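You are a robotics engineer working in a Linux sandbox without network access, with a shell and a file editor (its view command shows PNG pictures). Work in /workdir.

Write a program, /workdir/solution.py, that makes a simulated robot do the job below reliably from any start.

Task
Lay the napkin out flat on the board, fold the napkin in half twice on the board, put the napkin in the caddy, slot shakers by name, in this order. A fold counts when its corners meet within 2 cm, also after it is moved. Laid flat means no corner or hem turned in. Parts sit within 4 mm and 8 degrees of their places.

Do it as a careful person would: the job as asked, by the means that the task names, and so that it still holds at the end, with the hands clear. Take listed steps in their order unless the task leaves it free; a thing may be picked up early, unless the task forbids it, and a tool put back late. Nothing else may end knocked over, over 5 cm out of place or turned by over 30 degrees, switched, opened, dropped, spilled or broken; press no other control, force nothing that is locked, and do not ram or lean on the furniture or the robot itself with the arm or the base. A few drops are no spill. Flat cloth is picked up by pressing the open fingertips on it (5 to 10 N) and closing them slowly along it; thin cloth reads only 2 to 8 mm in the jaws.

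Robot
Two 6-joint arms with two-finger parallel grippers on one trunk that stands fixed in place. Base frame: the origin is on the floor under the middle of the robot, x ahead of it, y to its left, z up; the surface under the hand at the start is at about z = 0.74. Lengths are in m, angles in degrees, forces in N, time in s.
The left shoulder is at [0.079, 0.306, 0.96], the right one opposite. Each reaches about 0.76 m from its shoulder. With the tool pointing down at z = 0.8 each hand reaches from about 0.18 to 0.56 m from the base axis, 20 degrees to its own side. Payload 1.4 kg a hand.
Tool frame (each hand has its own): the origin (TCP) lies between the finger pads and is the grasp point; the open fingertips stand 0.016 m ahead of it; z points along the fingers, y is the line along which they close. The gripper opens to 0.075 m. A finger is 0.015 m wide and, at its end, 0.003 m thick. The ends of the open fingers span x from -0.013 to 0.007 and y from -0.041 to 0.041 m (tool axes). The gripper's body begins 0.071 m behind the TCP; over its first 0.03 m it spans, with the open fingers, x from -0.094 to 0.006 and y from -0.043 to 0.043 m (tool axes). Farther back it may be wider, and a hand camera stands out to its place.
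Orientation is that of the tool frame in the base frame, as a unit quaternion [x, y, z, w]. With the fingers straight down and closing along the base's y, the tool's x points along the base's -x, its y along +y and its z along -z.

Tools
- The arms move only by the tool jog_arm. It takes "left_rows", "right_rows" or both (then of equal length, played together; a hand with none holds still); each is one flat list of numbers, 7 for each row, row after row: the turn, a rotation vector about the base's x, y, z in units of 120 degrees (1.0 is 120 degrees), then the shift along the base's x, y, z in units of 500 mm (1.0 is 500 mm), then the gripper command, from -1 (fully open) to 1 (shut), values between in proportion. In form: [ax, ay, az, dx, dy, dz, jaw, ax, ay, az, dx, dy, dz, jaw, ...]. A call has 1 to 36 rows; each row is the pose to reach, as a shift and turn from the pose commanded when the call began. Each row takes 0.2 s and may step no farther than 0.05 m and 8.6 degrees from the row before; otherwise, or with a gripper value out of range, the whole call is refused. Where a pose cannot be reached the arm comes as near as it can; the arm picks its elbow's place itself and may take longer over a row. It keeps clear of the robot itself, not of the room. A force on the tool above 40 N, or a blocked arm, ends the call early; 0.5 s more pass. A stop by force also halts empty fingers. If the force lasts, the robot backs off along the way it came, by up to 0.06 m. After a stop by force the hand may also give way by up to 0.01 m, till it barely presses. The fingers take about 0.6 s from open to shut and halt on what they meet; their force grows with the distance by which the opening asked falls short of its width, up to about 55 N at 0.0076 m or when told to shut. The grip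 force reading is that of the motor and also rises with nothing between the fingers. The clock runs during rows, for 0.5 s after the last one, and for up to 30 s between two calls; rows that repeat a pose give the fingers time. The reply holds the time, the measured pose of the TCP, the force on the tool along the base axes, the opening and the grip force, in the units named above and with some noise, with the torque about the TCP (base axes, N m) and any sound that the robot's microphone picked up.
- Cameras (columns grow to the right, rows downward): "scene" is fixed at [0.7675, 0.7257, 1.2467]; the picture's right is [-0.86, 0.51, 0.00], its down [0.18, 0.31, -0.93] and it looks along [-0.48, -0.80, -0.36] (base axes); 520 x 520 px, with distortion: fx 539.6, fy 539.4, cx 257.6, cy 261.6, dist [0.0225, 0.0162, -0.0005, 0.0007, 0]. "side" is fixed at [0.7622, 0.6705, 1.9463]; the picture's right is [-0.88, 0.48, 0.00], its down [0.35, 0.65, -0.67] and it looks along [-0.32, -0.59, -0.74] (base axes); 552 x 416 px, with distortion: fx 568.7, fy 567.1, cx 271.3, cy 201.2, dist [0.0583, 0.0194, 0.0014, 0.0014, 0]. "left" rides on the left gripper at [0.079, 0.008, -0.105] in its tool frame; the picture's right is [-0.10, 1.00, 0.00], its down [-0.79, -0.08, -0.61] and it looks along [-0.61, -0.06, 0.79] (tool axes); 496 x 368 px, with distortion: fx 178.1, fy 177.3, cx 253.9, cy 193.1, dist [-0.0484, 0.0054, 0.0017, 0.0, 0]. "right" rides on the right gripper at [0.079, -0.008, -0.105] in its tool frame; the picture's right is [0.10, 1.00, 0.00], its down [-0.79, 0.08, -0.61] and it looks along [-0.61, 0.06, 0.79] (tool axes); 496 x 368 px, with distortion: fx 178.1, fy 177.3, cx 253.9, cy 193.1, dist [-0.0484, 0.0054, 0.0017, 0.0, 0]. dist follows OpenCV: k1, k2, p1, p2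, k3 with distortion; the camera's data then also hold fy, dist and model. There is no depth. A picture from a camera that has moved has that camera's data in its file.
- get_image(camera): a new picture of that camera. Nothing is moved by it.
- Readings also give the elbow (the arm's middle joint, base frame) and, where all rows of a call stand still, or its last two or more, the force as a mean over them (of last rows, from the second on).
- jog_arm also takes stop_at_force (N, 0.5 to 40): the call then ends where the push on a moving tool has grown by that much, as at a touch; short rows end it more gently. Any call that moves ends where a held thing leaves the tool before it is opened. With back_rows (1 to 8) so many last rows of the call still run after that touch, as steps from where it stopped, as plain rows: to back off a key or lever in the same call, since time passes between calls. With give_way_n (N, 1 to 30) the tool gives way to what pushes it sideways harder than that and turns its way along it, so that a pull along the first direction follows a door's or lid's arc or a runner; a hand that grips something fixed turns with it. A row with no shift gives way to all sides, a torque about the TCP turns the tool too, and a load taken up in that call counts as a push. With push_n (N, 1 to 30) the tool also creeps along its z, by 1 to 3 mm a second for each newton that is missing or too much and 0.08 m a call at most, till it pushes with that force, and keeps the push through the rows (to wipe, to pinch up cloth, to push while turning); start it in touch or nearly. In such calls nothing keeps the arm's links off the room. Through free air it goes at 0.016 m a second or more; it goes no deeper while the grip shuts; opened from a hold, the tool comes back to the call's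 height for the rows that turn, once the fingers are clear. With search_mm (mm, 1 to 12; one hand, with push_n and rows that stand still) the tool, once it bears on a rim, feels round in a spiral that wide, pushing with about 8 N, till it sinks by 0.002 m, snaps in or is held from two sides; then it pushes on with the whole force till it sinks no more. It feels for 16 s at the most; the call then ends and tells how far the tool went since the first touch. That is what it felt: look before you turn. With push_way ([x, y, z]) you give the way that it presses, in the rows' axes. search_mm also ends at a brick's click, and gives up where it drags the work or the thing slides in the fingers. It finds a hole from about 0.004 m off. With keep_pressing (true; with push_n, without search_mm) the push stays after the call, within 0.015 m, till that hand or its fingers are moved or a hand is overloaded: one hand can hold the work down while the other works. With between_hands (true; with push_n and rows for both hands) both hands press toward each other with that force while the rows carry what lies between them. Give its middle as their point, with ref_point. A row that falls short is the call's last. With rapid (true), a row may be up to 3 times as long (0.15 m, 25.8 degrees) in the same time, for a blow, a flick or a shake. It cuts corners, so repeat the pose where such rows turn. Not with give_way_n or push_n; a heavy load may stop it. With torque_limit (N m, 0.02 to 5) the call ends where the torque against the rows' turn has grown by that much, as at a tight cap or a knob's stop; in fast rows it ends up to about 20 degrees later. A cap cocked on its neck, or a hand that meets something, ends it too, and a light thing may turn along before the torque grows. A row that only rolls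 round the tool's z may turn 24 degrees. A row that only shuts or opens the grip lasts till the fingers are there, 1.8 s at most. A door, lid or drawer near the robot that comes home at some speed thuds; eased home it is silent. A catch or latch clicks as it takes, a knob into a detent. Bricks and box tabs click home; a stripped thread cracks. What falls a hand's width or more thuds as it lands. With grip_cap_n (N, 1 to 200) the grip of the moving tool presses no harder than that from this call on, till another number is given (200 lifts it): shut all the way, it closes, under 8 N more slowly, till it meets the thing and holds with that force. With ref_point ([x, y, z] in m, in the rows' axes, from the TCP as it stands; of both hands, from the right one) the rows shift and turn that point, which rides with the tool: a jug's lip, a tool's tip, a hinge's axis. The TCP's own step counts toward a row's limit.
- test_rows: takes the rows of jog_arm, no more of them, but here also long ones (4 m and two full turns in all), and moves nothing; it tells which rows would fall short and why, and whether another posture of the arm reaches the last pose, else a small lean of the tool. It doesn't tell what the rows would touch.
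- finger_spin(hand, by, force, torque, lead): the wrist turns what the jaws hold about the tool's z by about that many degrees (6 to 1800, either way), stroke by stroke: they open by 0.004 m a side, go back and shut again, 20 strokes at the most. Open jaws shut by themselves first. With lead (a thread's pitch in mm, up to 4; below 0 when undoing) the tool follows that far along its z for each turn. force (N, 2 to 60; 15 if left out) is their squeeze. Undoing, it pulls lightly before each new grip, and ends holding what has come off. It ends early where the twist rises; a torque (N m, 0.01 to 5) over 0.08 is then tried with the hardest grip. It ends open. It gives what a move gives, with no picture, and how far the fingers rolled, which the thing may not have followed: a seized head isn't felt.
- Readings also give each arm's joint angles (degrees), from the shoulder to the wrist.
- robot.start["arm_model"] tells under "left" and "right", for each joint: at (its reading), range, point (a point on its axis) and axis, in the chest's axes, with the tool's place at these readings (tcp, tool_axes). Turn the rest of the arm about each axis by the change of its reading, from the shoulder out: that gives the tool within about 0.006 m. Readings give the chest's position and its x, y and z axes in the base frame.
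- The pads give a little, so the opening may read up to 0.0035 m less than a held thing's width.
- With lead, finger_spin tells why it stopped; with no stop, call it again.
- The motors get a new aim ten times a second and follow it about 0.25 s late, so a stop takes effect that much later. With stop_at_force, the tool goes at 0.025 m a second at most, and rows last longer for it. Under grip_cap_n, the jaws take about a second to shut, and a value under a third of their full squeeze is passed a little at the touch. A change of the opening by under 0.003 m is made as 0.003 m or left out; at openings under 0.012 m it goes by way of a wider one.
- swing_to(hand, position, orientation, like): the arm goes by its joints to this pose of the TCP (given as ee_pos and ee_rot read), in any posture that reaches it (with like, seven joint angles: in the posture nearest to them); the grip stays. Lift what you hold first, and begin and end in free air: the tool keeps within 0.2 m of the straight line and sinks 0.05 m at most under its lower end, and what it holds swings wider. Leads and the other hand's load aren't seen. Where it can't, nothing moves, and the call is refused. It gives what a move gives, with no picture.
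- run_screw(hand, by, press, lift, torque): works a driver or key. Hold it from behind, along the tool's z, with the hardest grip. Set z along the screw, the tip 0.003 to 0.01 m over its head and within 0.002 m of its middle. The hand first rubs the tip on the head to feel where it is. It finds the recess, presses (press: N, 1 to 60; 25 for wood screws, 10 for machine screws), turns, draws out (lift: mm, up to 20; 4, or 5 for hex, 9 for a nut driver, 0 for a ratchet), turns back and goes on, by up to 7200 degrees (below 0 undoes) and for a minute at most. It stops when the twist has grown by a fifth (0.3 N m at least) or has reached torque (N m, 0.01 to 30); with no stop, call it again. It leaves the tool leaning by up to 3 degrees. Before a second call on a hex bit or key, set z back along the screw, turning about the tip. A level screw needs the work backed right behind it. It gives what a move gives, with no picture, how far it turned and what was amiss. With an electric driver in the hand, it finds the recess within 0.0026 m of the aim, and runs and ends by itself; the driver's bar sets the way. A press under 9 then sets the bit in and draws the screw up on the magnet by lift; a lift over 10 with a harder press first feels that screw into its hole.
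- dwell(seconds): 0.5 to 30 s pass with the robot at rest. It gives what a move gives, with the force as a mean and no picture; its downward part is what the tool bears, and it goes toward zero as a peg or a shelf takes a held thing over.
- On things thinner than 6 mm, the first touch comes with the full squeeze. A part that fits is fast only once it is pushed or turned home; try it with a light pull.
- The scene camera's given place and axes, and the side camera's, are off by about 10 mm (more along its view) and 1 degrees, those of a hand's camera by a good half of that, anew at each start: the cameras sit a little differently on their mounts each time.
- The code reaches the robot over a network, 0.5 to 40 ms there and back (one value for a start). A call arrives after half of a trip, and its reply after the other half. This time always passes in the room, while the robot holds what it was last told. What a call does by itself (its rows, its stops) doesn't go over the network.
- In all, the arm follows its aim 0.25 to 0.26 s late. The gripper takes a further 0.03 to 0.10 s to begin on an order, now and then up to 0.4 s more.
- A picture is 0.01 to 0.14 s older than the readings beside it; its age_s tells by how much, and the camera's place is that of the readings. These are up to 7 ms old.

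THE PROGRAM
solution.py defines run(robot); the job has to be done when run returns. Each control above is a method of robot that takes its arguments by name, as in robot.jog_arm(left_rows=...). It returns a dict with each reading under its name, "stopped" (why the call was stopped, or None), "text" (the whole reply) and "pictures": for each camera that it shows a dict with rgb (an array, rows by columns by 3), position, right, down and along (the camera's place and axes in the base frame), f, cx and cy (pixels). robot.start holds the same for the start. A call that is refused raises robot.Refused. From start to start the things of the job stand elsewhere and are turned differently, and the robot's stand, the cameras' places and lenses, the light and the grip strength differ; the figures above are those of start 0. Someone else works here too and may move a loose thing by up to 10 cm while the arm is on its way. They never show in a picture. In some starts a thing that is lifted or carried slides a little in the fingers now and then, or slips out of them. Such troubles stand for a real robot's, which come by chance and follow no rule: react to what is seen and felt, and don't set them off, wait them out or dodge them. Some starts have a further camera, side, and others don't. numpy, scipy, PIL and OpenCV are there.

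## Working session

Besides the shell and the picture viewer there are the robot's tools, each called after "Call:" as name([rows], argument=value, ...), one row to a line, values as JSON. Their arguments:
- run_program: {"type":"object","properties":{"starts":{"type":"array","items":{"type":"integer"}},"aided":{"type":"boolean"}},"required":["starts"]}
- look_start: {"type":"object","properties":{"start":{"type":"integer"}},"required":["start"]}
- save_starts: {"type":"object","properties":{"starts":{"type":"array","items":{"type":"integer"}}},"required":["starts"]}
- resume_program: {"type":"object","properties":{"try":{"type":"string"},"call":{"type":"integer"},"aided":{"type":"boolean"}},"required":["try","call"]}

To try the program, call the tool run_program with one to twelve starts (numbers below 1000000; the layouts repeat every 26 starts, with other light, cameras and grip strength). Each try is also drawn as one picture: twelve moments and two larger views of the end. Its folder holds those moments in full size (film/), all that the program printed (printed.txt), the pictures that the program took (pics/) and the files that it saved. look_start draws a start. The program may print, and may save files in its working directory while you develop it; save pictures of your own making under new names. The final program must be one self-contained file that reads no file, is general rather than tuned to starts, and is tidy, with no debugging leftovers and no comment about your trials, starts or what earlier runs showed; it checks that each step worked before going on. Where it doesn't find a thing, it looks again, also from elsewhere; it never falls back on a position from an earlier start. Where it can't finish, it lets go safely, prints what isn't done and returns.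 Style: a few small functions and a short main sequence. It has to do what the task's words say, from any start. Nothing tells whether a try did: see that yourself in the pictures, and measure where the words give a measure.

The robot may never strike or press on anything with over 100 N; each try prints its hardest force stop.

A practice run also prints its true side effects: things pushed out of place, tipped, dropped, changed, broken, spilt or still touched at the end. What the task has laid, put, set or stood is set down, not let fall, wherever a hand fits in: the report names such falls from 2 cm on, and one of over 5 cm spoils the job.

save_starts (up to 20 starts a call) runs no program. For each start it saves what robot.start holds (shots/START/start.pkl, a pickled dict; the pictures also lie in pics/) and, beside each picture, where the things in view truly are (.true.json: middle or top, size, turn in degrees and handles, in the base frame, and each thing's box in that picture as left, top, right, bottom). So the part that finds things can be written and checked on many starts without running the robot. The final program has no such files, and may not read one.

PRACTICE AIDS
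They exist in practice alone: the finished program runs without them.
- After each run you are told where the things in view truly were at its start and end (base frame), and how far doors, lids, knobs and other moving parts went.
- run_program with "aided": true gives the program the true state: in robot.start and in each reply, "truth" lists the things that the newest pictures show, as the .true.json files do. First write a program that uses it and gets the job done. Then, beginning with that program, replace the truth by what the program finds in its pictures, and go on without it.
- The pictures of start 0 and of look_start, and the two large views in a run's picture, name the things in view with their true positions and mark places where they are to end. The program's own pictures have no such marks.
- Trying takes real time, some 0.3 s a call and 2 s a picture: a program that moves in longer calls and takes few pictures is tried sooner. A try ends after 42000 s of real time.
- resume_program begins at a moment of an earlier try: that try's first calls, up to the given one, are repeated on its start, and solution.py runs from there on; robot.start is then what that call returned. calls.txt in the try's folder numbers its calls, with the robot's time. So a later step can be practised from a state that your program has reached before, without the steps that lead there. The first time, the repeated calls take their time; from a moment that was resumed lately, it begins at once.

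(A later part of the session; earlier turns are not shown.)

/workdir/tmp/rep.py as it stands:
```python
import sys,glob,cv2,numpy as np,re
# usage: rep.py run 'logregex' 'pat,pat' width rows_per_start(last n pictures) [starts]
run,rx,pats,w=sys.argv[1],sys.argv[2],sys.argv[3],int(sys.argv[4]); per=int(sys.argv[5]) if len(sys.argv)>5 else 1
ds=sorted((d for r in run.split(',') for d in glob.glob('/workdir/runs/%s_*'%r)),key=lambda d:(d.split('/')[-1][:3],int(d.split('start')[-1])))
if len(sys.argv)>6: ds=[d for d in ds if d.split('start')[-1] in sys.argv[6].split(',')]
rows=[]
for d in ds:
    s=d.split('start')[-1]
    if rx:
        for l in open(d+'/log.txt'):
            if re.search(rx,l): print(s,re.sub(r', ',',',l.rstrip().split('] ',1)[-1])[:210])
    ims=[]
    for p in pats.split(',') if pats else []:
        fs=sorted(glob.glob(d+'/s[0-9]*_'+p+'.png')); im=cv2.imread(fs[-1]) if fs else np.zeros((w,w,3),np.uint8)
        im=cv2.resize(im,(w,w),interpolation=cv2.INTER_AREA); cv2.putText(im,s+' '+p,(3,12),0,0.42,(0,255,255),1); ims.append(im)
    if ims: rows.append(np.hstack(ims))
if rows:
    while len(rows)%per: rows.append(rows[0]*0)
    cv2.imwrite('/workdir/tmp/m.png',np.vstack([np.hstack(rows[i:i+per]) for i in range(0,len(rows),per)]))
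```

```bash
cd /workdir; cat parts/60_cloth.py
```

```text
# ---------------------------------------------------------------- handling the napkin

SOFT_CORNERS = np.array([0, 0.025, 0, 0.02])       # the weave lets two opposite corners tuck under more easily


def pressing(newtons):
    return {"push_n": newtons, "push_way": [0, 0, -1]}


class Pinch:
    """Two places for the open fingertips; `share` is how much of the way between them the first finger goes."""

    def __init__(self, first, second, facing, share=0.5):
        self.first = first
        self.middle, self.across = (first + second) / 2, unit((second - first) * [1, 1, 0])
        self.bite, self.slope = np.linalg.norm(second - first), np.arcsin(unit(second - first)[2])
        self.heading = facing + wrap(heading_of(self.across) + 90 - facing, 180)
        self.drift = (share - 0.5) * self.across

    def pose(self, rig, hand):
        """The most upright pose for this pinch that the arm reaches."""
        slide = 0.00025 * direction(self.heading)           # how far pressed fingers slide for each degree of tilt
        poses = [leaned(tool_pose(self.middle - tilt * slide, self.heading, tilt), self.slope * np.cross(self.across, UP))
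                 for tilt in range(0, 48, 3)]
        return next((T for T in poses if rig.reaches(hand, T) and rig.reaches(hand, shifted(T, 0.04 * UP))),
                    rig.eased(hand, poses[0]))

    def rows(self, openings):
        """Rows in which the jaws go through these openings while the fingers keep to their shares."""
        return [(np.r_[self.drift * (openings[0] - opening), 0, 0, 0], opening) for opening in openings[1:]]


def hem_pinch(hem, outward, depth, facing, slope=0.004):
    """One finger holds the cloth down; the other, on the bare board, pushes all layers of the hem up to it."""
    return Pinch(hem - depth * outward + slope * UP, hem + 0.012 * outward, facing, share=0)


def pick_up(rig, pinches, height=0.024):
    """Presses the fingertips on the cloth and closes them; returns whether every hand holds some."""
    board = board_top(rig)
    poses = {hand: pinch.pose(rig, hand) for hand, pinch in pinches.items()}
    rig.openings.update({hand: pinch.bite for hand, pinch in pinches.items()})
    if rig.travel({hand: shifted(T, 0.05 * UP) for hand, T in poses.items()}):
        return False
    views = [rig.look(hand) for hand in pinches]
    above = {hand: shifted(board_top(rig) @ np.linalg.inv(board) @ T, 0.013 * UP) for hand, T in poses.items()}
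    if rig.go(above, 0.1):
        return False
    rig.settle(above)
    rig.grip({hand: pinch.bite for hand, pinch in pinches.items()}, rows=7, **pressing(7))
    steps = np.r_[np.linspace(1, 0, int(max(pinch.bite for pinch in pinches.values()) / 0.0042) + 1), 0, 0, 0]
    if rig.jog({hand: pinch.rows(pinch.bite * steps) for hand, pinch in pinches.items()}, **pressing(7)):
        rig.grip(dict.fromkeys(pinches, 0.0), rows=3)
    rig.rise(pinches, BOARD_Z + height, 0.05)
    rig.busy |= set(pinches)
    return holds_cloth(rig, pinches)


def holds_cloth(rig, hands):
    return all(0.0006 < rig.gap(hand) < 0.01 for hand in hands)


def let_go(rig, pinches, height=CLEAR_Z):
    """Brings what the hands still hold down to the board, opens the jaws the way they closed and lifts them away."""
    high = [hand for hand in pinches if holds_cloth(rig, [hand]) and rig.tip(hand)[2] > BOARD_Z + 0.045]
    if high:
        rig.go({hand: shifted(rig.tool(hand), onto_board(rig, rig.tip(hand), 0.03) + 0.012 * UP - rig.tip(hand)) for hand in high}, 0.1)
    shut = {hand: pinch for hand, pinch in pinches.items() if rig.openings[hand] == 0}
    if shut:
        rig.jog({hand: pinch.rows(np.r_[0, np.linspace(0.013, pinch.bite, 5), pinch.bite]) for hand, pinch in shut.items()})
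    rig.rise(pinches, height, 0.1)
    rig.busy -= set(pinches)


def onto_board(rig, point, margin):
    """The nearest point of the board's top that keeps this margin to its edges."""
    board, play = board_top(rig), BOARD_SIZE[:2] / 2 - margin
    return apply(board, [*np.clip(apply(np.linalg.inv(board), at_height(point, BOARD_Z))[:2], -play, play), 0])


def all_on_board(rig, points, margin):
    return all(np.linalg.norm(onto_board(rig, point, margin) - point) < 1e-4 for point in points)


def place_on_board(rig, size, wished):
    """The frame of the place nearest to `wished` where a cloth of this size lies well on the board."""
    return pose(onto_board(rig, wished, np.divide(size, 2) + 0.016), board_top(rig)[:3, :3])


def stroke(rig, start, end):
    """Presses the shut fingertips on the cloth and slides it over the board."""
    hand = min(HANDS, key=lambda hand: max(rig.distance(hand, start), rig.distance(hand, end)))
    far = max(start, end, key=lambda point: rig.distance(hand, point))
    heading = 0 if rig.distance(hand, far) < 0.58 else rig.bearing(hand, far) - 90 * side_of(hand)
    above = {hand: shifted(rig.eased(hand, tool_pose(far + 0.015 * UP, heading)), start - far)}
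    rig.openings[hand] = 0.0
    if not rig.travel(above):
        rig.settle(above, 0.002)
        rig.grip({hand: 0.0}, rows=8, **pressing(5))
        for share in (1, 0.7):
            if rig.go({hand: shifted(rig.tool(hand), share * (end - rig.tip(hand)) * [1, 1, 0])}, 0.06, **pressing(3)):
                break
    rig.rise([hand], BOARD_Z + 0.03, 0.08)


def draw_corners_out(rig, napkin):
    """Draws each corner that needs it to its place on the board, the farthest first; returns the napkin as it then lies."""
    waiting = np.ones(4)
    for _ in range(4):
        place = place_on_board(rig, NAPKIN_SIDE + 0.01, (0.42, 0))
        local = apply(np.linalg.inv(place), napkin.corners) * CORNER_SIGNS
        missing = waiting * np.linalg.norm(np.maximum(NAPKIN_SIDE / 2 - local[:, :2], 0), axis=1)
        k = missing.argmax()
        if missing[k] < 0.009:
            break
        start = onto_board(rig, napkin.corners[k] + 0.016 * napkin.inward(k), 0.008)
        stroke(rig, start, apply(place, CORNER_SIGNS[k] * (NAPKIN_SIDE / 2 - 0.01)))
        napkin, waiting[k] = see_napkin(rig), 0
    return napkin


def unroll_corner(rig, napkin, k):
    """Slides the cloth inward from beside a corner, so that what is tucked under there rolls out."""
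    hems = [unit(napkin.corners[(k + step) % 4] - napkin.corners[k]) for step in (1, -1)]
    way = unit((napkin.shortfalls()[[k, k - 1]] + 0.015) @ hems)
    start = napkin.corners[k] + 0.035 * (hems[0] + hems[1]) + 0.02 * way
    stroke(rig, start, start + 0.09 * way)


def lay_flat(rig):
    """Spreads the napkin by its corners till it lies flat; returns it as it lies."""
    napkin, unrolled = see_napkin(rig), np.zeros(4)
    for attempt in range(10):
        napkin = draw_corners_out(rig, napkin)
        if napkin.is_flat() and all_on_board(rig, napkin.corners, 0.006):
            return napkin
        if napkin.area > 0.8 or attempt > 1:
            k = np.argmax(napkin.flaws() + SOFT_CORNERS - 0.012 * unrolled)
            unroll_corner(rig, napkin, k)
            napkin, unrolled[k] = see_napkin(rig), unrolled[k] + 1
    raise Unfinished("the napkin does not lie flat")


# ---------------------------------------------------------------- folding

HEM_X = 0.255                                      # a hem nearer to the robot than this is hard to pinch


def push_away(rig, napkin):
    """Slides the flat napkin till both hands have room at its near hem; returns it as it lies."""
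    for _ in range(3):
        short = HEM_X - napkin.corners[1:3, 0].min()
        if short < 0.01:
            break
        start = onto_board(rig, napkin.side_middle(3) - 0.07 * AHEAD, short + 0.03)
        stroke(rig, start, start + (short + 0.01) * AHEAD)
        napkin = see_napkin(rig)
    return napkin


def hem_frame(corners):
    """The frame of a near hem, from its left and right corner."""
    left, right = corners["left"], corners["right"]
    return pose((left + right) / 2, turn(np.radians(heading_of(left - right) - 90) * UP))


def pleat(corner, inward, facing, inset=0.012, bite=0.045):
    """Both fingers, on the bare board beside a corner, push its two hems together."""
    middle, across = corner + inset * inward, np.cross(inward, UP)
    return Pinch(middle - bite / 2 * across, middle + bite / 2 * across, facing)


def corner_pinch(hand, corner, hem):
    """The weave gives differently at the near corners: the left is pushed in along its diagonal, the right pleated."""
    side = side_of(hand)
    inward = hem[:3, :3] @ direction(-45 * side)
    kind = PAR[hand + "_pinch"]
    if kind[0] == "push":
        return hem_pinch(corner, -inward, kind[1], 45 * side, 0)
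    return pleat(corner, inward, -45 * side, *kind[1:])


def near_corners(napkin):
    return {hand: napkin.farthest(direction(135 * side_of(hand))) for hand in HANDS}


def page_side(rig):
    """The second fold turns the end that is nearer to the robot's middle: 1 for the right end, -1 for the left."""
    return 1 if board_top(rig)[1, 3] >= 0 else -1


def strip_place(rig):
    """Where the middle of the open side is to lie after the first fold: with one corner in reach of the hand across."""
    middle, side = board_top(rig)[:3, 3], page_side(rig)
    x = max(middle[0] - BOARD_SIZE[0] / 2 + 0.036, 0.32)
    least = 0.45 - np.sqrt(0.47 ** 2 - (x - 0.05) ** 2)
    return np.array([x, middle[1] + side * np.clip(least - side * middle[1], -0.01, 0.04), BOARD_Z])


def drape(rig, grips):
    """Lets the cloth hang from the hands, lays its lower half on the board and brings the held hem half way back."""
    place = strip_place(rig) + [0.025, 0.02, 0]
    steps = [(-0.09, 0.335), (-0.065, 0.3), (0.005, 0.255), (0.13, 0.14), (0.09, 0.115)]
    paths = {hand: [shifted(rig.tool(hand), [0.04, 0, 0.15])] +
             [shifted(T, place + [x, side_of(hand) * NAPKIN_SIDE / 2, z]) for x, z in steps] for hand, T in grips.items()}
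    return not rig.go(paths, 0.1) and holds_cloth(rig, HANDS)


def lay_on_lower_corners(rig, grips):
    """Lowers the held corners onto the ones on the board."""
    for steps in ([(0.06, 0.095), (0.03, 0.07)], [(0.012, 0.035), (0, 0.012)]):
        below = near_corners(napkin_on_board(rig, [rig.look(hand) for hand in HANDS]))
        hem = hem_frame(below)[:3, :3]
        paths = {hand: [pose(below[hand], hem) @ shifted(T, np.add([x, 0, z], PAR[hand])) for x, z in steps]
                 for hand, T in grips.items()}
        rig.go(paths, 0.06)
    rig.settle({hand: path[-1] for hand, path in paths.items()}); probe("placed")


def fold_by_corners(rig, napkin):
    """Lifts the napkin by its near corners and folds it; returns whether it was picked up."""
    corners = {"left": napkin.corners[1], "right": napkin.corners[2]}
    hem = hem_frame(corners)
    pinches = {hand: corner_pinch(hand, corner, hem) for hand, corner in corners.items()}
    held = pick_up(rig, pinches)
    if held:
        grips = {}
        for hand, pinch in pinches.items():
            inset = (pinch.middle + pinch.drift * pinch.bite - corners[hand]) @ hem[:3, :3] * [1, 1, 0]
            R = hem[:3, :3].T @ rig.tool(hand)[:3, :3]
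            grips[hand] = pose(inset - R @ TIP, R)
        if drape(rig, grips):
            lay_on_lower_corners(rig, grips)
    let_go(rig, pinches)
    return held


def draw_into_caddy(rig, napkin):
    """Draws the folded napkin by its closed corner over the rim of the caddy, low, so that it keeps its folds."""
    corner = napkin.farthest(direction(-45))
    path = apply(compartment(rig), PAR["carry"])
    hand = min(HANDS, key=lambda hand: max(rig.distance(hand, corner), rig.distance(hand, path[-1])))
    pinch = hem_pinch(corner, unit(corner - napkin.middle), 0.035, 45)
    if pick_up(rig, {hand: pinch}):
        rig.go({hand: [tool_pose(at_height(rig.tip(hand), 0.79), pinch.heading)] +
                [tool_pose(point, heading) for point, heading in zip(path, (20, 35, 45))]}, 0.08)
        probe("carried")
    rig.grip({hand: 0.04}, rows=4)
    rig.rise([hand], CLEAR_Z, 0.1)
```

```bash
cd /workdir; python3 tmp/rep.py 106 'lean|lower|STOPPED|Error' 'strip,pdownE,pdownA,square' 240 1 1963 2108 2134 2186 1962 | cut -c1-260
```

```text
1963 lower [[-116.0,-92.0],[132.0,35.0]]
1963 STOPPED stopped in row 16 (left hand): the held thing left the tool; the commanded pose is now the measured one
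1963 lean 40 vertex [[8.0,0.0,19.0],[13.0,-0.0,21.0]]
```

View /workdir/tmp/m.png

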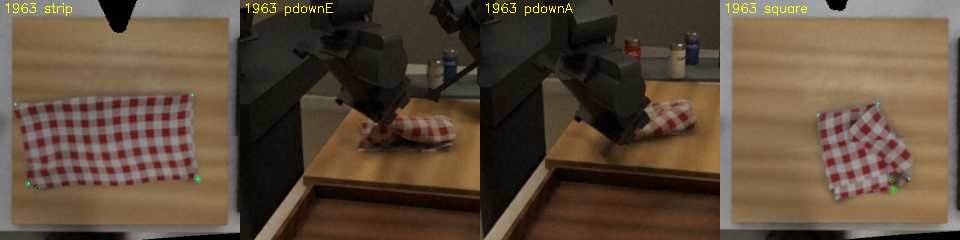

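```bash
cd /workdir; cat tmp/rep.py | head -40; python3 tmp/rep.py 106 'lean|lower|STOPPED|Error' 'strip,pheldE,ptop2,pdownE,pdownA,square' 240 1 1963,2108,2134,2186,1962 | cut -c1-260
```

```text
import sys,glob,cv2,numpy as np,re
# usage: rep.py run 'logregex' 'pat,pat' width rows_per_start(last n pictures) [starts]
run,rx,pats,w=sys.argv[1],sys.argv[2],sys.argv[3],int(sys.argv[4]); per=int(sys.argv[5]) if len(sys.argv)>5 else 1
ds=sorted((d for r in run.split(',') for d in glob.glob('/workdir/runs/%s_*'%r)),key=lambda d:(d.split('/')[-1][:3],int(d.split('start')[-1])))
if len(sys.argv)>6: ds=[d for d in ds if d.split('start')[-1] in sys.argv[6].split(',')]
rows=[]
for d in ds:
    s=d.split('start')[-1]
    if rx:
        for l in open(d+'/log.txt'):
            if re.search(rx,l): print(s,re.sub(r', ',',',l.rstrip().split('] ',1)[-1])[:210])
    ims=[]
    for p in pats.split(',') if pats else []:
        fs=sorted(glob.glob(d+'/s[0-9]*_'+p+'.png')); im=cv2.imread(fs[-1]) if fs else np.zeros((w,w,3),np.uint8)
        im=cv2.resize(im,(w,w),interpolation=cv2.INTER_AREA); cv2.putText(im,s+' '+p,(3,12),0,0.42,(0,255,255),1); ims.append(im)
    if ims: rows.append(np.hstack(ims))
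if rows:
    while len(rows)%per: rows.append(rows[0]*0)
    cv2.imwrite('/workdir/tmp/m.png',np.vstack([np.hstack(rows[i:i+per]) for i in range(0,len(rows),per)]))
1962 lower [[-184.0,-128.0],[157.0,-29.0]]
1962 STOPPED stopped in row 14 (left hand): the arm was blocked; the commanded pose is now the measured one
1962 STOPPED stopped in row 2 (left hand): the arm was blocked; the commanded pose is now the measured one
1962 lean 40 vertex [[-201.0,65.0,110.0],[18.0,-1.0,21.0]]
1963 lower [[-116.0,-92.0],[132.0,35.0]]
1963 STOPPED stopped in row 16 (left hand): the held thing left the tool; the commanded pose is now the measured one
1963 lean 40 vertex [[8.0,0.0,19.0],[13.0,-0.0,21.0]]
2108 lower [[-140.0,143.0],[15.0,151.0]]
2108 lean 35 vertex [[12.0,-1.0,18.0],[5.0,-2.0,14.0]]
2134 lower [[-149.0,69.0],[63.0,106.0]]
2134 lean 40 vertex [[-5.0,2.0,-4.0],[1.0,3.0,1.0]]
2186 lower [[-116.0,99.0],[27.0,127.0]]
2186 lean 40 vertex [[2.0,1.0,12.0],[-2.0,1.0,-2.0]]
```

View /workdir/tmp/m.png

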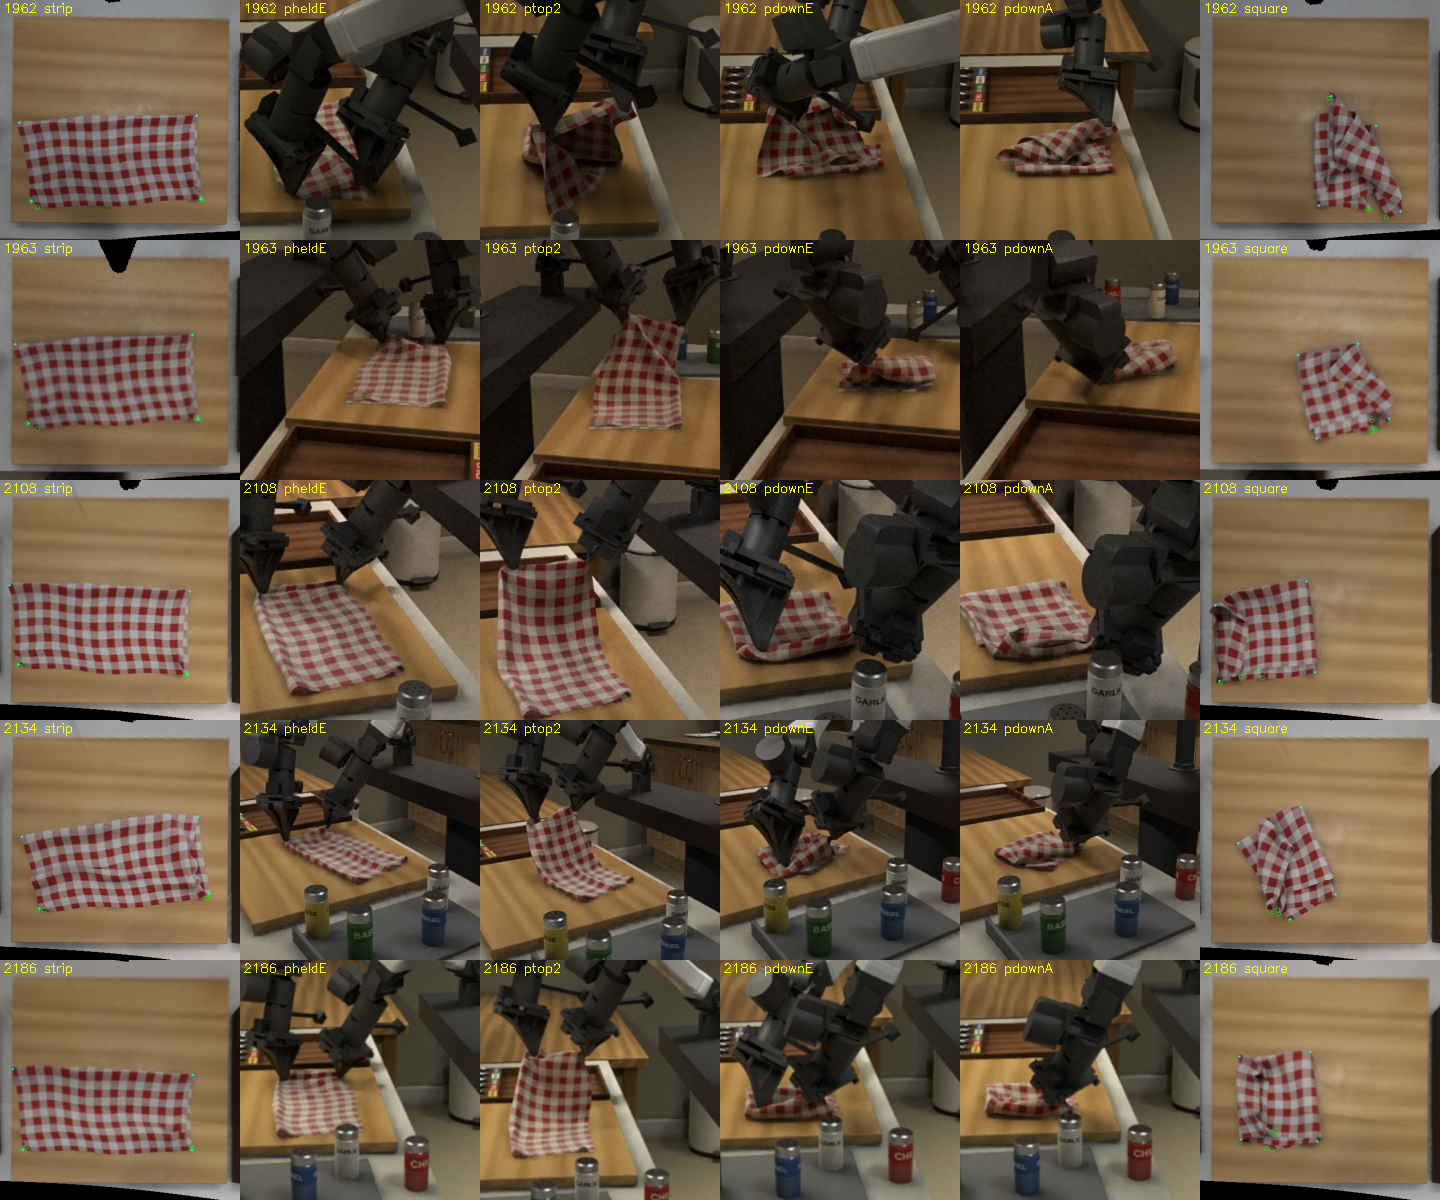

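```bash
cd /workdir; ls -lt exp | head -40; grep -l -i "narrow" exp/* parts/* tmp/*.py 2>/dev/null; ls runs | sed 's/_start.*//' | sort | uniq -c | awk '{printf "%s:%s ", $2,$1}'
```

```text
total 244
-rw-r--r-- 1 agent agent 4607 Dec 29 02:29 p13.py
-rw-r--r-- 1 agent agent 5054 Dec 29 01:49 p12.py
-rw-r--r-- 1 agent agent 6477 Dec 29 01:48 wrap.py
-rw-r--r-- 1 agent agent 1818 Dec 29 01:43 q2.py
-rw-r--r-- 1 agent agent 3400 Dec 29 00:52 p11.py
-rw-r--r-- 1 agent agent 4823 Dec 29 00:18 p10.py
-rw-r--r-- 1 agent agent 2232 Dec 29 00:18 f1.py
-rw-r--r-- 1 agent agent 1724 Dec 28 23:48 p9.py
-rw-r--r-- 1 agent agent 3441 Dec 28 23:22 p8.py
-rw-r--r-- 1 agent agent 3395 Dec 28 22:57 p7.py
-rw-r--r-- 1 agent agent 5631 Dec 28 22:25 p6.py
-rw-r--r-- 1 agent agent 4437 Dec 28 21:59 p5.py
-rw-r--r-- 1 agent agent  903 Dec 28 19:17 p4.py
-rw-r--r-- 1 agent agent 1914 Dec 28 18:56 h1.py
-rw-r--r-- 1 agent agent  354 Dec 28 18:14 p3.py
-rw-r--r-- 1 agent agent 2421 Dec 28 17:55 g5.py
-rw-r--r-- 1 agent agent 1355 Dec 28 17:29 g4.py
-rw-r--r-- 1 agent agent 3066 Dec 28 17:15 g3.py
-rw-r--r-- 1 agent agent 1253 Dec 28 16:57 g2.py
-rw-r--r-- 1 agent agent 2841 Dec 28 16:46 g1.py
-rw-r--r-- 1 agent agent  807 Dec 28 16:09 f7.py
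-rw-r--r-- 1 agent agent 2166 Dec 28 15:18 f6.py
-rw-r--r-- 1 agent agent 1005 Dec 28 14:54 f5.py
-rw-r--r-- 1 agent agent  406 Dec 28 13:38 f4.py
-rw-r--r-- 1 agent agent 1599 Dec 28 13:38 base.py
-rw-r--r-- 1 agent agent  769 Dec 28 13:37 f3.py
-rw-r--r-- 1 agent agent 1610 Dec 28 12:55 f2.py
-rw-r--r-- 1 agent agent   79 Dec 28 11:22 p2.py
-rw-r--r-- 1 agent agent 1267 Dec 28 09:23 q1.py
-rw-r--r-- 1 agent agent 3781 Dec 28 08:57 p1.py
-rw-r--r-- 1 agent agent 3527 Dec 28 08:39 e21.py
-rw-r--r-- 1 agent agent 1537 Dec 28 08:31 e20.py
-rw-r--r-- 1 agent agent 1467 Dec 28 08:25 e19.py
-rw-r--r-- 1 agent agent 2960 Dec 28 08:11 e18.py
-rw-r--r-- 1 agent agent 1394 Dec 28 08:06 e17.py
-rw-r--r-- 1 agent agent 2717 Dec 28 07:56 e16.py
-rw-r--r-- 1 agent agent 2407 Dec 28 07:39 e15.py
-rw-r--r-- 1 agent agent 2684 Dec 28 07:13 e14.py
-rw-r--r-- 1 agent agent 1557 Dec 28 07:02 e13.py
tmp/60_cloth_v3.py
tmp/60_old.py
003:1 004:1 005:2 006:1 007:1 008:1 009:1 010:1 011:12 012:1 013:1 014:1 015:1 016:1 017:1 018:1 019:1 020:1 021:1 022:1 023:1 024:1 025:1 026:1 027:1 028:1 029:1 030:1 031:1 032:1 033:2 034:1 035:1 036:1 037:1 038:1 039:1 040:1 041:1 042:1 043:1 044:1 045:1 046:1 047:1 048:1 049:1 050:1 051:1 052:5 053:1 054:3 055:3 056:4 057:6 058:1 059:1 060:1 061:1 062:1 063:1 064:1 065:6 066:1 067:1 068:1 069:1 070:1 071:1 072:1 073:1 074:1 075:1 076:1 077:1 078:1 079:1 080:1 081:1 082:1 083:1 084:1 085:1 086:1 087:1 088:1 089:1 090:1 091:1 092:4 093:6 094:9 095:12 096:12 097:12 098:12 099:1 100:1 101:1 102:12 103:12 104:6 105:12 106:12 
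```

```bash
cd /workdir; cat parts/10_geometry.py parts/40_rig.py
```

```text
"""Lay a napkin flat, fold it twice, put it in the caddy and slot the shakers by name."""
import cv2
import numpy as np
from scipy import ndimage
from scipy.optimize import linear_sum_assignment
from scipy.spatial.transform import Rotation

HANDS = ("left", "right")
AHEAD, LEFT, UP = np.eye(3)
TABLE_Z = 0.74
BOARD_SIZE = np.array([0.38, 0.40, 0.022])
CADDY_SIZE = np.array([0.33, 0.26, 0.03])
COMPARTMENT_MIDDLE = np.array([-0.036, 0.0, 0.006])
NAPKIN_SIDE = 0.318
CORNER_SIGNS = np.array([[1, 1, 0], [-1, 1, 0], [-1, -1, 0], [1, -1, 0]])      # anticlockwise from the far left
BOARD_Z = TABLE_Z + BOARD_SIZE[2]
CLEAR_Z = 0.88                                     # fingertips at this height pass over everything
PLATFORM_EDGE = np.array([0.165, 0.0, 0.875])      # the upper front edge of the robot's own platform
FULL_OPENING = 0.075
TIP = np.array([0.0, 0.0, 0.016])                  # between the fingertips, in tool axes
FINGER_POINT = np.array([0.004, 0.039, 0.016])     # the point of an open finger that its camera sees
CAMERA_PLACE = np.array([0.079, 0.0, -0.105])


class Unfinished(Exception):
    """A step could not be done."""


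# ---------------------------------------------------------------- geometry

def unit(v):
    v = np.asarray(v, float)
    return v / (np.linalg.norm(v, axis=-1, keepdims=True) + 1e-12)


def at_height(xy, z):
    return np.array([xy[0], xy[1], z])


def turn(rotvec):
    return cv2.Rodrigues(np.asarray(rotvec, float))[0]


def rotvec_of(R):
    return Rotation.from_matrix(R).as_rotvec()


def direction(degrees):
    return np.array([np.cos(np.radians(degrees)), np.sin(np.radians(degrees)), 0.0])


def heading_of(v):
    return np.degrees(np.arctan2(v[1], v[0]))


def wrap(degrees, period=360):
    return (degrees + period / 2) % period - period / 2


def pose(position, R=None):
    T = np.eye(4)
    T[:3, 3] = position
    if R is not None:
        T[:3, :3] = R
    return T


def apply(T, points):
    return np.asarray(points, float) @ T[:3, :3].T + T[:3, 3]


def shifted(T, step):
    return pose(T[:3, 3] + step, T[:3, :3])


def nudged(T, twist):
    return pose(T[:3, 3] + twist[:3], turn(twist[3:]) @ T[:3, :3])


def leaned(T, rotvec):
    """The tool turned about its fingertips."""
    R = turn(rotvec) @ T[:3, :3]
    return pose(apply(T, TIP) - R @ TIP, R)


def tool_pose(point, heading, tilt=0.0, held=TIP):
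    """The tool with its point `held` at `point`, its fingers leaning by `tilt` toward `heading`."""
    R = turn(np.radians(heading) * UP) @ turn([0, -np.radians(tilt), 0]) @ np.diag([-1.0, 1.0, -1.0])
    return pose(point - R @ held, R)


class Arm:
    """The kinematics of one arm, with the errors by which it differs from its readings."""

    JOINTS = [0, 1, 3, 4, 5, 6]
    # Spread of: joint offsets, sag of three joints, shift and lean of the base, shift and turn of the camera.
    ERROR_SPREAD = np.r_[np.radians([1, 1, 1, 2, 2, 2.5]), [0.02, 0.02, 0.05], [0.006] * 3, [0.008, 0.015],
                         [0.006, 0.006, 0.015], [0.012] * 3]

    def __init__(self, model, chest):
        self.home = np.radians(model["at"])[self.JOINTS]
        self.limits = np.radians(model["range"])[self.JOINTS]
        self.limits[2, 0] = np.radians(33)          # a straighter elbow makes the arm unsteady
        self.points = np.array(model["point"])[self.JOINTS] + chest
        self.axes = unit(np.array(model["axis"])[self.JOINTS])
        self.tool = pose(np.add(model["tcp"], chest), Rotation.from_matrix(np.transpose(model["tool_axes"])).as_matrix())
        self.base = self.points[0]

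    def chain(self, q):
        T, points, axes = np.eye(4), [], []
        for point, axis, angle in zip(self.points, self.axes, q - self.home):
            points.append(apply(T, point))
            axes.append(T[:3, :3] @ axis)
            R = turn(axis * angle)
            T = T @ pose(point - R @ point, R)
        return T @ self.tool, np.array(points), np.array(axes)

    def correction(self, q, errors):
        """The transform from the tool's pose as read to its true pose."""
        read, points, axes = self.chain(q)
        lever = ((points[5] + 0.05 * read[:3, 2] - points[1:4]) * np.cross(axes[1:4], UP)).sum(1)
        true = self.chain(q + errors[:6] + np.r_[0, errors[6:9] * lever, 0, 0])[0]
        R = turn([errors[12], errors[13], 0])
        return pose(self.base - R @ self.base + errors[9:12], R) @ true @ np.linalg.inv(read)

    def solve(self, target, margin=0.03):
        """Joint angles for a pose, and by how far (m) they miss it."""
        offset = target[:3, 3] - self.base
        q = np.array([np.arctan2(offset[1], offset[0]) * self.axes[0, 2], 0.4, 1.4, 1.0, 1.57, 0.0])
        for _ in range(30):
            T, points, axes = self.chain(q)
            error = np.r_[target[:3, 3] - T[:3, 3], 0.2 * rotvec_of(target[:3, :3] @ T[:3, :3].T)]
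            jacobian = np.vstack([np.cross(axes, T[:3, 3] - points).T, 0.2 * axes.T])
            step = np.linalg.solve(jacobian.T @ jacobian + 2e-4 * np.eye(6), jacobian.T @ error)
            moved = np.clip(q + step * min(1, 0.6 / (np.abs(step).max() + 1e-9)), *(self.limits + [margin, -margin]).T)
            if np.abs(moved - q).max() < 1e-3:
                break
            q = moved
        return q, np.linalg.norm(error)


# ---------------------------------------------------------------- moving and looking

def between(A, B, share):
    step = rotvec_of(B[:3, :3] @ A[:3, :3].T)
    return nudged(A, share * np.r_[B[:3, 3] - A[:3, 3], step])


def other(hand):
    return HANDS[hand == "left"]


def side_of(hand):
    return 1 if hand == "left" else -1


class Rig:
    """The robot, commanded and read in true poses."""

    def __init__(self, robot):
        self.robot, self.reading = robot, robot.start
        self.world = World(robot.start)
        self.openings = {hand: robot.start[hand + "_finger_gap"] for hand in HANDS}
        self.loads = {}                             # points round what a hand holds, in its tool axes
        self.busy = set()                           # hands that hold cloth
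        self.whites = {name: white_of(View(picture)) for name, picture in robot.start["pictures"].items()}

    def joints(self, hand):
        return np.radians(self.reading[hand + "_joint angles"])[Arm.JOINTS]

    def read_pose(self, hand):
        return pose(self.reading[hand + "_ee_pos"], Rotation.from_quat(self.reading[hand + "_ee_rot"]).as_matrix())

    def tool(self, hand):
        return self.world.correction(hand, self.joints(hand)) @ self.read_pose(hand)

    def tip(self, hand):
        return apply(self.tool(hand), TIP)

    def gap(self, hand):
        return self.reading[hand + "_finger_gap"]

    def bearing(self, hand, point):
        return heading_of(np.subtract(point[:2], self.world.arms[hand].base[:2]))

    def distance(self, hand, point):
        return np.linalg.norm(np.subtract(point[:2], self.world.arms[hand].base[:2]))

    def as_read(self, hand, target):
        """The reading that belongs to a true pose."""
        return np.linalg.inv(self.world.correction(hand, self.world.arms[hand].solve(target)[0])) @ target

    def reaches(self, hand, target):
        return self.world.arms[hand].solve(self.as_read(hand, target), 0.06)[1] < 0.001

    def eased(self, hand, target):
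        """The pose, leaned about the fingertips by as little as brings it within reach and clear of the arm's base."""
        tip = apply(target, TIP)
        outward = direction(self.bearing(hand, tip))
        axis, crowding = np.cross(outward, UP), min((0.21 - self.distance(hand, tip)) / 0.05, 1)
        if crowding > 0 and tip[2] < 0.92:
            return leaned(target, -axis * max(np.radians(24) * crowding + np.arcsin(target[:3, 2] @ outward), 0))
        poses = (leaned(target, axis * lean) for lean in np.radians(np.arange(0, 85, 3)))
        return next((T for T in poses if self.reaches(hand, T)), target)

    def allows(self, hand, target):
        """Whether the hand can take this pose without leaning."""
        return self.reaches(hand, target) and np.allclose(self.eased(hand, target), target)

    def jog(self, steps, **options):
        """Plays rows of (shift and turn, opening) for each hand; returns why they ended early, if they did."""
        rows = {}
        for hand, hand_steps in steps.items():
            rows[hand + "_rows"] = [float(value) for twist, opening in hand_steps for value in
                                    (*np.degrees(twist[3:]) / 120, *twist[:3] / 0.5, 1 - 2 * min(opening / FULL_OPENING, 1))]
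            self.openings[hand] = hand_steps[-1][1]
        self.reading = self.robot.jog_arm(**rows, **options)
        return self.reading["stopped"]

    def go(self, paths, speed=0.2, **options):
        """Moves the hands together through their poses; returns why the move was stopped, if it was."""
        paths = {hand: [self.read_pose(hand)] + [self.as_read(hand, self.eased(hand, T))
                                                 for T in np.reshape(path, (-1, 4, 4))] for hand, path in paths.items()}
        poses = {hand: [] for hand in paths}
        for k in range(1, len(next(iter(paths.values())))):
            legs = {hand: path[k - 1:k + 1] for hand, path in paths.items()}
            count = max(max(np.linalg.norm((B - A)[:3, 3]) / (0.2 * speed),
                            np.linalg.norm(rotvec_of(B[:3, :3] @ A[:3, :3].T)) / 0.135) for A, B in legs.values())
            for hand, (A, B) in legs.items():
                poses[hand] += [between(A, B, share) for share in np.linspace(0, 1, int(count) + 2)[1:]]
        origins = {hand: path[0] for hand, path in paths.items()}
        while next(iter(poses.values())):
            steps = {}
            for hand, A in origins.items():
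                part, poses[hand] = poses[hand][:36], poses[hand][36:]
                steps[hand] = [(np.r_[(T - A)[:3, 3], rotvec_of(T[:3, :3] @ A[:3, :3].T)], self.openings[hand])
                               for T in part]
                origins[hand] = part[-1]
            if self.jog(steps, **options):
                return self.reading["stopped"]
            if "out of reach" in self.reading["text"] and any(
                    np.linalg.norm((self.read_pose(hand) - T)[:3, 3]) > 0.02 for hand, T in origins.items()):
                return "out of reach"
        return None

    def have_room(self, targets):
        """Whether the arms, from where they are, get to these poses without meeting the robot or each other."""
        rows = {}
        for hand, T in targets.items():
            A, B = self.read_pose(hand), self.as_read(hand, T)
            rows[hand + "_rows"] = [*np.degrees(rotvec_of(B[:3, :3] @ A[:3, :3].T)) / 120, *(B - A)[:3, 3] / 0.5, 0.0]
        return "would meet" not in self.robot.test_rows(**rows)["text"]

    def settle(self, targets, tolerance=0.0015, tries=3):
        """Takes out what the joints' friction leaves of a move."""
        for _ in range(tries):
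            off = {hand: T for hand, T in targets.items() if np.linalg.norm((self.tool(hand) - T)[:3, 3]) > tolerance}
            if not off or self.go(off):
                break

    def grip(self, openings, rows=1, wait=0, **options):
        """Changes the openings evenly over so many rows, with the hands at rest."""
        steps = {hand: [(np.zeros(6), value) for value in
                        np.r_[[self.openings[hand]] * wait, np.linspace(self.openings[hand], opening, rows + 1)[1:]]]
                 for hand, opening in openings.items()}
        return self.jog(steps, **options)

    def rise(self, hands, height, speed=0.15):
        """Lifts the fingertips of these hands straight up to this height."""
        low = {hand: height - self.tip(hand)[2] for hand in hands if self.tip(hand)[2] < height - 0.005}
        return low and self.go({hand: shifted(self.tool(hand), step * UP) for hand, step in low.items()}, speed)

    def rest_pose(self, hand):
        heading = 45 * side_of(hand)
        return tool_pose(at_height(self.world.arms[hand].base + 0.3 * direction(heading), 0.97), heading)

    def travel(self, targets, height=CLEAR_Z):
        """Takes hands to their poses above all that stands on the table; a free hand without one makes way."""
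        hands, paths = [hand for hand in HANDS if hand not in self.busy], {}
        self.rise(hands, height)
        for hand in hands:
            T = targets.get(hand, self.rest_pose(hand))
            above = self.eased(hand, shifted(T, max(height - apply(T, TIP)[2], 0) * UP))
            paths[hand] = [self.halfway(hand, above), above, T]
        return self.go(paths)

    def halfway(self, hand, target):
        """The pose halfway to the target, with the wrist turned the way that its joints allow."""
        arm = self.world.arms[hand]
        R = arm.chain((self.joints(hand) + arm.solve(target)[0]) / 2)[0][:3, :3]
        return pose((self.tip(hand) + apply(target, TIP)) / 2 - R @ TIP, R)

    def nearer(self, point):
        return min(HANDS, key=lambda hand: self.distance(hand, point))

    def view_of(self, name, picture):
        view = View(picture)
        view.rgb /= self.whites[name]
        return view

    def picture(self, hand, margin):
        """A picture from a hand's camera, posed as far as the arm's errors are known."""
        view = self.view_of(hand, self.robot.get_image(camera=hand)["pictures"][hand])
        view.given_pose, view.tool_in_camera = view.pose, np.linalg.inv(view.pose) @ self.read_pose(hand)
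        view.pose = view.pose @ self.world.mount(hand)
        view.hide_gripper(self.read_pose(hand), self.gap(hand), margin)
        if hand in self.loads:
            view.hide(apply(self.read_pose(hand), self.loads[hand]), 8)
        view.pose = self.world.correction(hand, self.joints(hand)) @ view.pose
        return view

    def look(self, hand, rough=False):
        """A picture from a hand's camera, with its true pose."""
        view = self.picture(hand, 10 if rough else 3)
        view.edge_counts = self.world.register(hand, view, self.joints(hand), rough)
        view.tool = view.pose @ np.linalg.inv(self.world.mount(hand)) @ view.tool_in_camera
        return view

    def viewing_pose(self, hand, point, height, heading):
        """A pose from which the hand's camera sees the point well clear of the fingers."""
        for tilt in range(0, 50, 5):
            for z in (height, height - 0.03):
                T = tool_pose(at_height(point, z), heading, tilt, held=np.zeros(3))
                ray, camera = T[:3, :3] @ unit([-0.25, 0, 0.97]), apply(T, CAMERA_PLACE)
                T = shifted(T, point - camera - ray * (point[2] - camera[2]) / ray[2])
                T = shifted(T, max(PLATFORM_EDGE[0] + 0.02 - apply(T, CAMERA_PLACE)[0], 0) * AHEAD)
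                if self.reaches(hand, T):
                    return T
        return T

    def look_at(self, hand, point, height, heading, rough=False):
        self.travel({hand: self.viewing_pose(hand, point, height, heading)})
        return self.look(hand, rough)


def board_top(rig):
    return shifted(rig.world.frame("board"), BOARD_SIZE[2] * UP)


def compartment(rig):
    return rig.world.frame("caddy") @ pose(COMPARTMENT_MIDDLE)


def place_roughly(rig, views):
    """Finds the board under the napkin and the caddy beside it; returns whether both were found."""
    napkin = find_checks(views)
    board = None if napkin is None else find_rectangle(views, is_board, BOARD_SIZE, napkin, 0.15)
    caddy = None if board is None else find_rectangle(views, is_caddy, CADDY_SIZE, board, 0.55)
    if caddy is not None:
        rig.world.reset("board", board)
        rig.world.reset("caddy", caddy)
    return caddy is not None


def survey(rig):
    """Finds board and caddy, and calibrates both arms on them."""
    views = [rig.view_of(name, picture) for name, picture in rig.robot.start["pictures"].items()]
    for aim in ((0.42, 0.2), (0.42, -0.2), (0.42, 0.45), (0.42, -0.5), None):
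        if place_roughly(rig, views):
            break
        if aim is None:
            raise Unfinished("board and caddy are not to be seen")
        hand = rig.nearer(aim)
        rig.travel({hand: rig.viewing_pose(hand, at_height(aim, BOARD_Z), 1.0, 0)})
        views.append(rig.picture(hand, 10))
    first = rig.nearer(board_top(rig)[:3, 3])
    for hand in (first, other(first)):
        middle = board_top(rig)[:3, 3]
        bearing = rig.bearing(hand, middle)
        rig.travel({hand: rig.viewing_pose(hand, middle, 1.0, 0.7 * bearing)})
        if hand == first:
            place_roughly(rig, [rig.picture(hand, 10)] + views[:1])
        seen = [rig.look(hand, rough=True), rig.look_at(hand, middle, 0.93, bearing / 2 - 35, rough=True)]
        rig.world.register_fingers(hand, seen[0], np.max([view.rgb.max(2) for view in seen], axis=0))
        rig.look_at(hand, middle, 0.95, bearing / 2 + 35)
```

```bash
cd /workdir; grep -n -i -B1 -A28 "narrow" tmp/60_cloth_v3.py | head -90; for f in p5 p6 p8 p9 p10 p11; do echo "== $f"; grep -n '"""\|^def \|^VAR' exp/$f.py | cut -c1-220; done
```

```text
167-
168:def corner_pinch(rig, hand, corner, hem, narrow):
169-    """A pinch of a near corner; `hem` is the frame of the near hem. Hands that work close together lean apart."""
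170-    side = side_of(hand)
171:    slant = 0 if narrow or rig.distance(hand, corner) > 0.47 else 45
172-    outward = hem[:3, :3] @ direction(180 - side * slant)
173-    aim = corner - (0 if slant else 0.012) * side * hem[:3, 1]
174:    pinch = hem_pinch(aim, outward, PAR["d2"] if narrow else PAR["d1"], rig.bearing(hand, corner) - 15 * side, PAR["slope2"] if narrow else 0)
175:    pinch.least_tilt = 20 * narrow
176-    pinch.to_corner = (corner - pinch.first) @ hem[:3, :3] * [1, 1, 0]
177-    return pinch
178-
179-
180-def hem_frame(left, right):
181-    return pose((left + right) / 2, turn(np.radians(heading_of(left - right) - 90) * UP))
182-
183-
184-def lower_corners(rig):
185-    """The near corners of the half that lies on the board, each seen by the hand above it."""
186-    seen = {hand: napkin_on_board(rig, [rig.look(hand)]) for hand in HANDS}
187-    if all(seen.values()):
188-        return {hand: napkin.farthest(direction(135 * side_of(hand))) for hand, napkin in seen.items()}
189-    return None
190-
191-
192-def fold(rig, napkin, width):
193-    """Lifts the cloth by its near corners, drapes its lower half on the board and lays the corners on that half's."""
194-    corners = {"left": napkin.corners[1], "right": napkin.corners[2]}
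195-    hem = hem_frame(*corners.values())
196-    pinches = {hand: corner_pinch(rig, hand, corner, hem, width < 0.2) for hand, corner in corners.items()}
197-    if pick_up(rig, pinches):
198-        held = {hand: np.linalg.inv(hem) @ rig.tool(hand) for hand in HANDS}
199-        lift = np.mean([apply(T, TIP) for T in held.values()], axis=0)
200-        place = place_on_board(rig, (0, width + 0.01), (0, 0))
201-        origin = at_height((max(place[0, 3] + 0.025, 0.3), place[1, 3]), BOARD_Z)
202-        def carry(path):
203-            return rig.go({hand: [pose(origin + [x, 0, z] - lift) @ T for x, z in path] for hand, T in held.items()}, 0.1)
== p5
1:def first_pinch(rig, hand, corner, hem, V):
9:def fold1(rig, napkin, V):
31:def fold2(rig, strip, V):
49:def both(*p): return dict(l=p, r=p)
50:VARIANTS = [dict(l=D27, r=("diag", 0.042, 0), d=0.045),
62:def experiment(robot):
== p6
1:def first_pinch(rig, hand, corner, hem, V):
7:def fold1(rig, napkin, V):
30:def fold2(rig, strip, V):
53:def pat(rig, point, way, V):
59:VARIANTS = [dict(r=("diag", 0.018, 0), d=0.035),
71:def experiment(robot):
== p8
1:def lay_over(rig, pinches, way, goal, V):
2:    """goal: where the middle between the hands ends"""
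17:def fold_a(rig, n, V):
27:def fold_b(rig, n, V):
37:VARIANTS = [dict(), dict(sign=1), dict(bite=0.035, bite2=0.07), dict(sign=1, bite=0.035, bite2=0.07), dict(inset=0.05, f=0.5), dict(sign=1, inset=0.05, f=0.5),
39:def experiment(robot):
== p9
1:def flip(rig, strip, V):
21:def experiment(robot):
== p10
1:def close_on(rig, hand, pinch, force, step):
5:def ridge(rig, hand, pinch, V):
16:def fold_middle(rig, n, V):
33:def flip(rig, strip, V):
51:VARIANTS = [dict(f=0.5), dict(f=0.42), dict(f=0.375), dict(f=0.5, force=10, step=0.003), dict(f=0.42, force=10, step=0.003), dict(f=0.45, twice=0.03), dict(f=0.45, force=5), dict(f=0.45, twice=0.02, speed=0.06),
53:def experiment(robot):
== p11
1:def close_on(rig, hand, bite, to, force=10, step=0.003):
5:def ridge(rig, hand, pinch, V):
21:def fold_middle(rig, n, V):
37:def experiment(robot):
```

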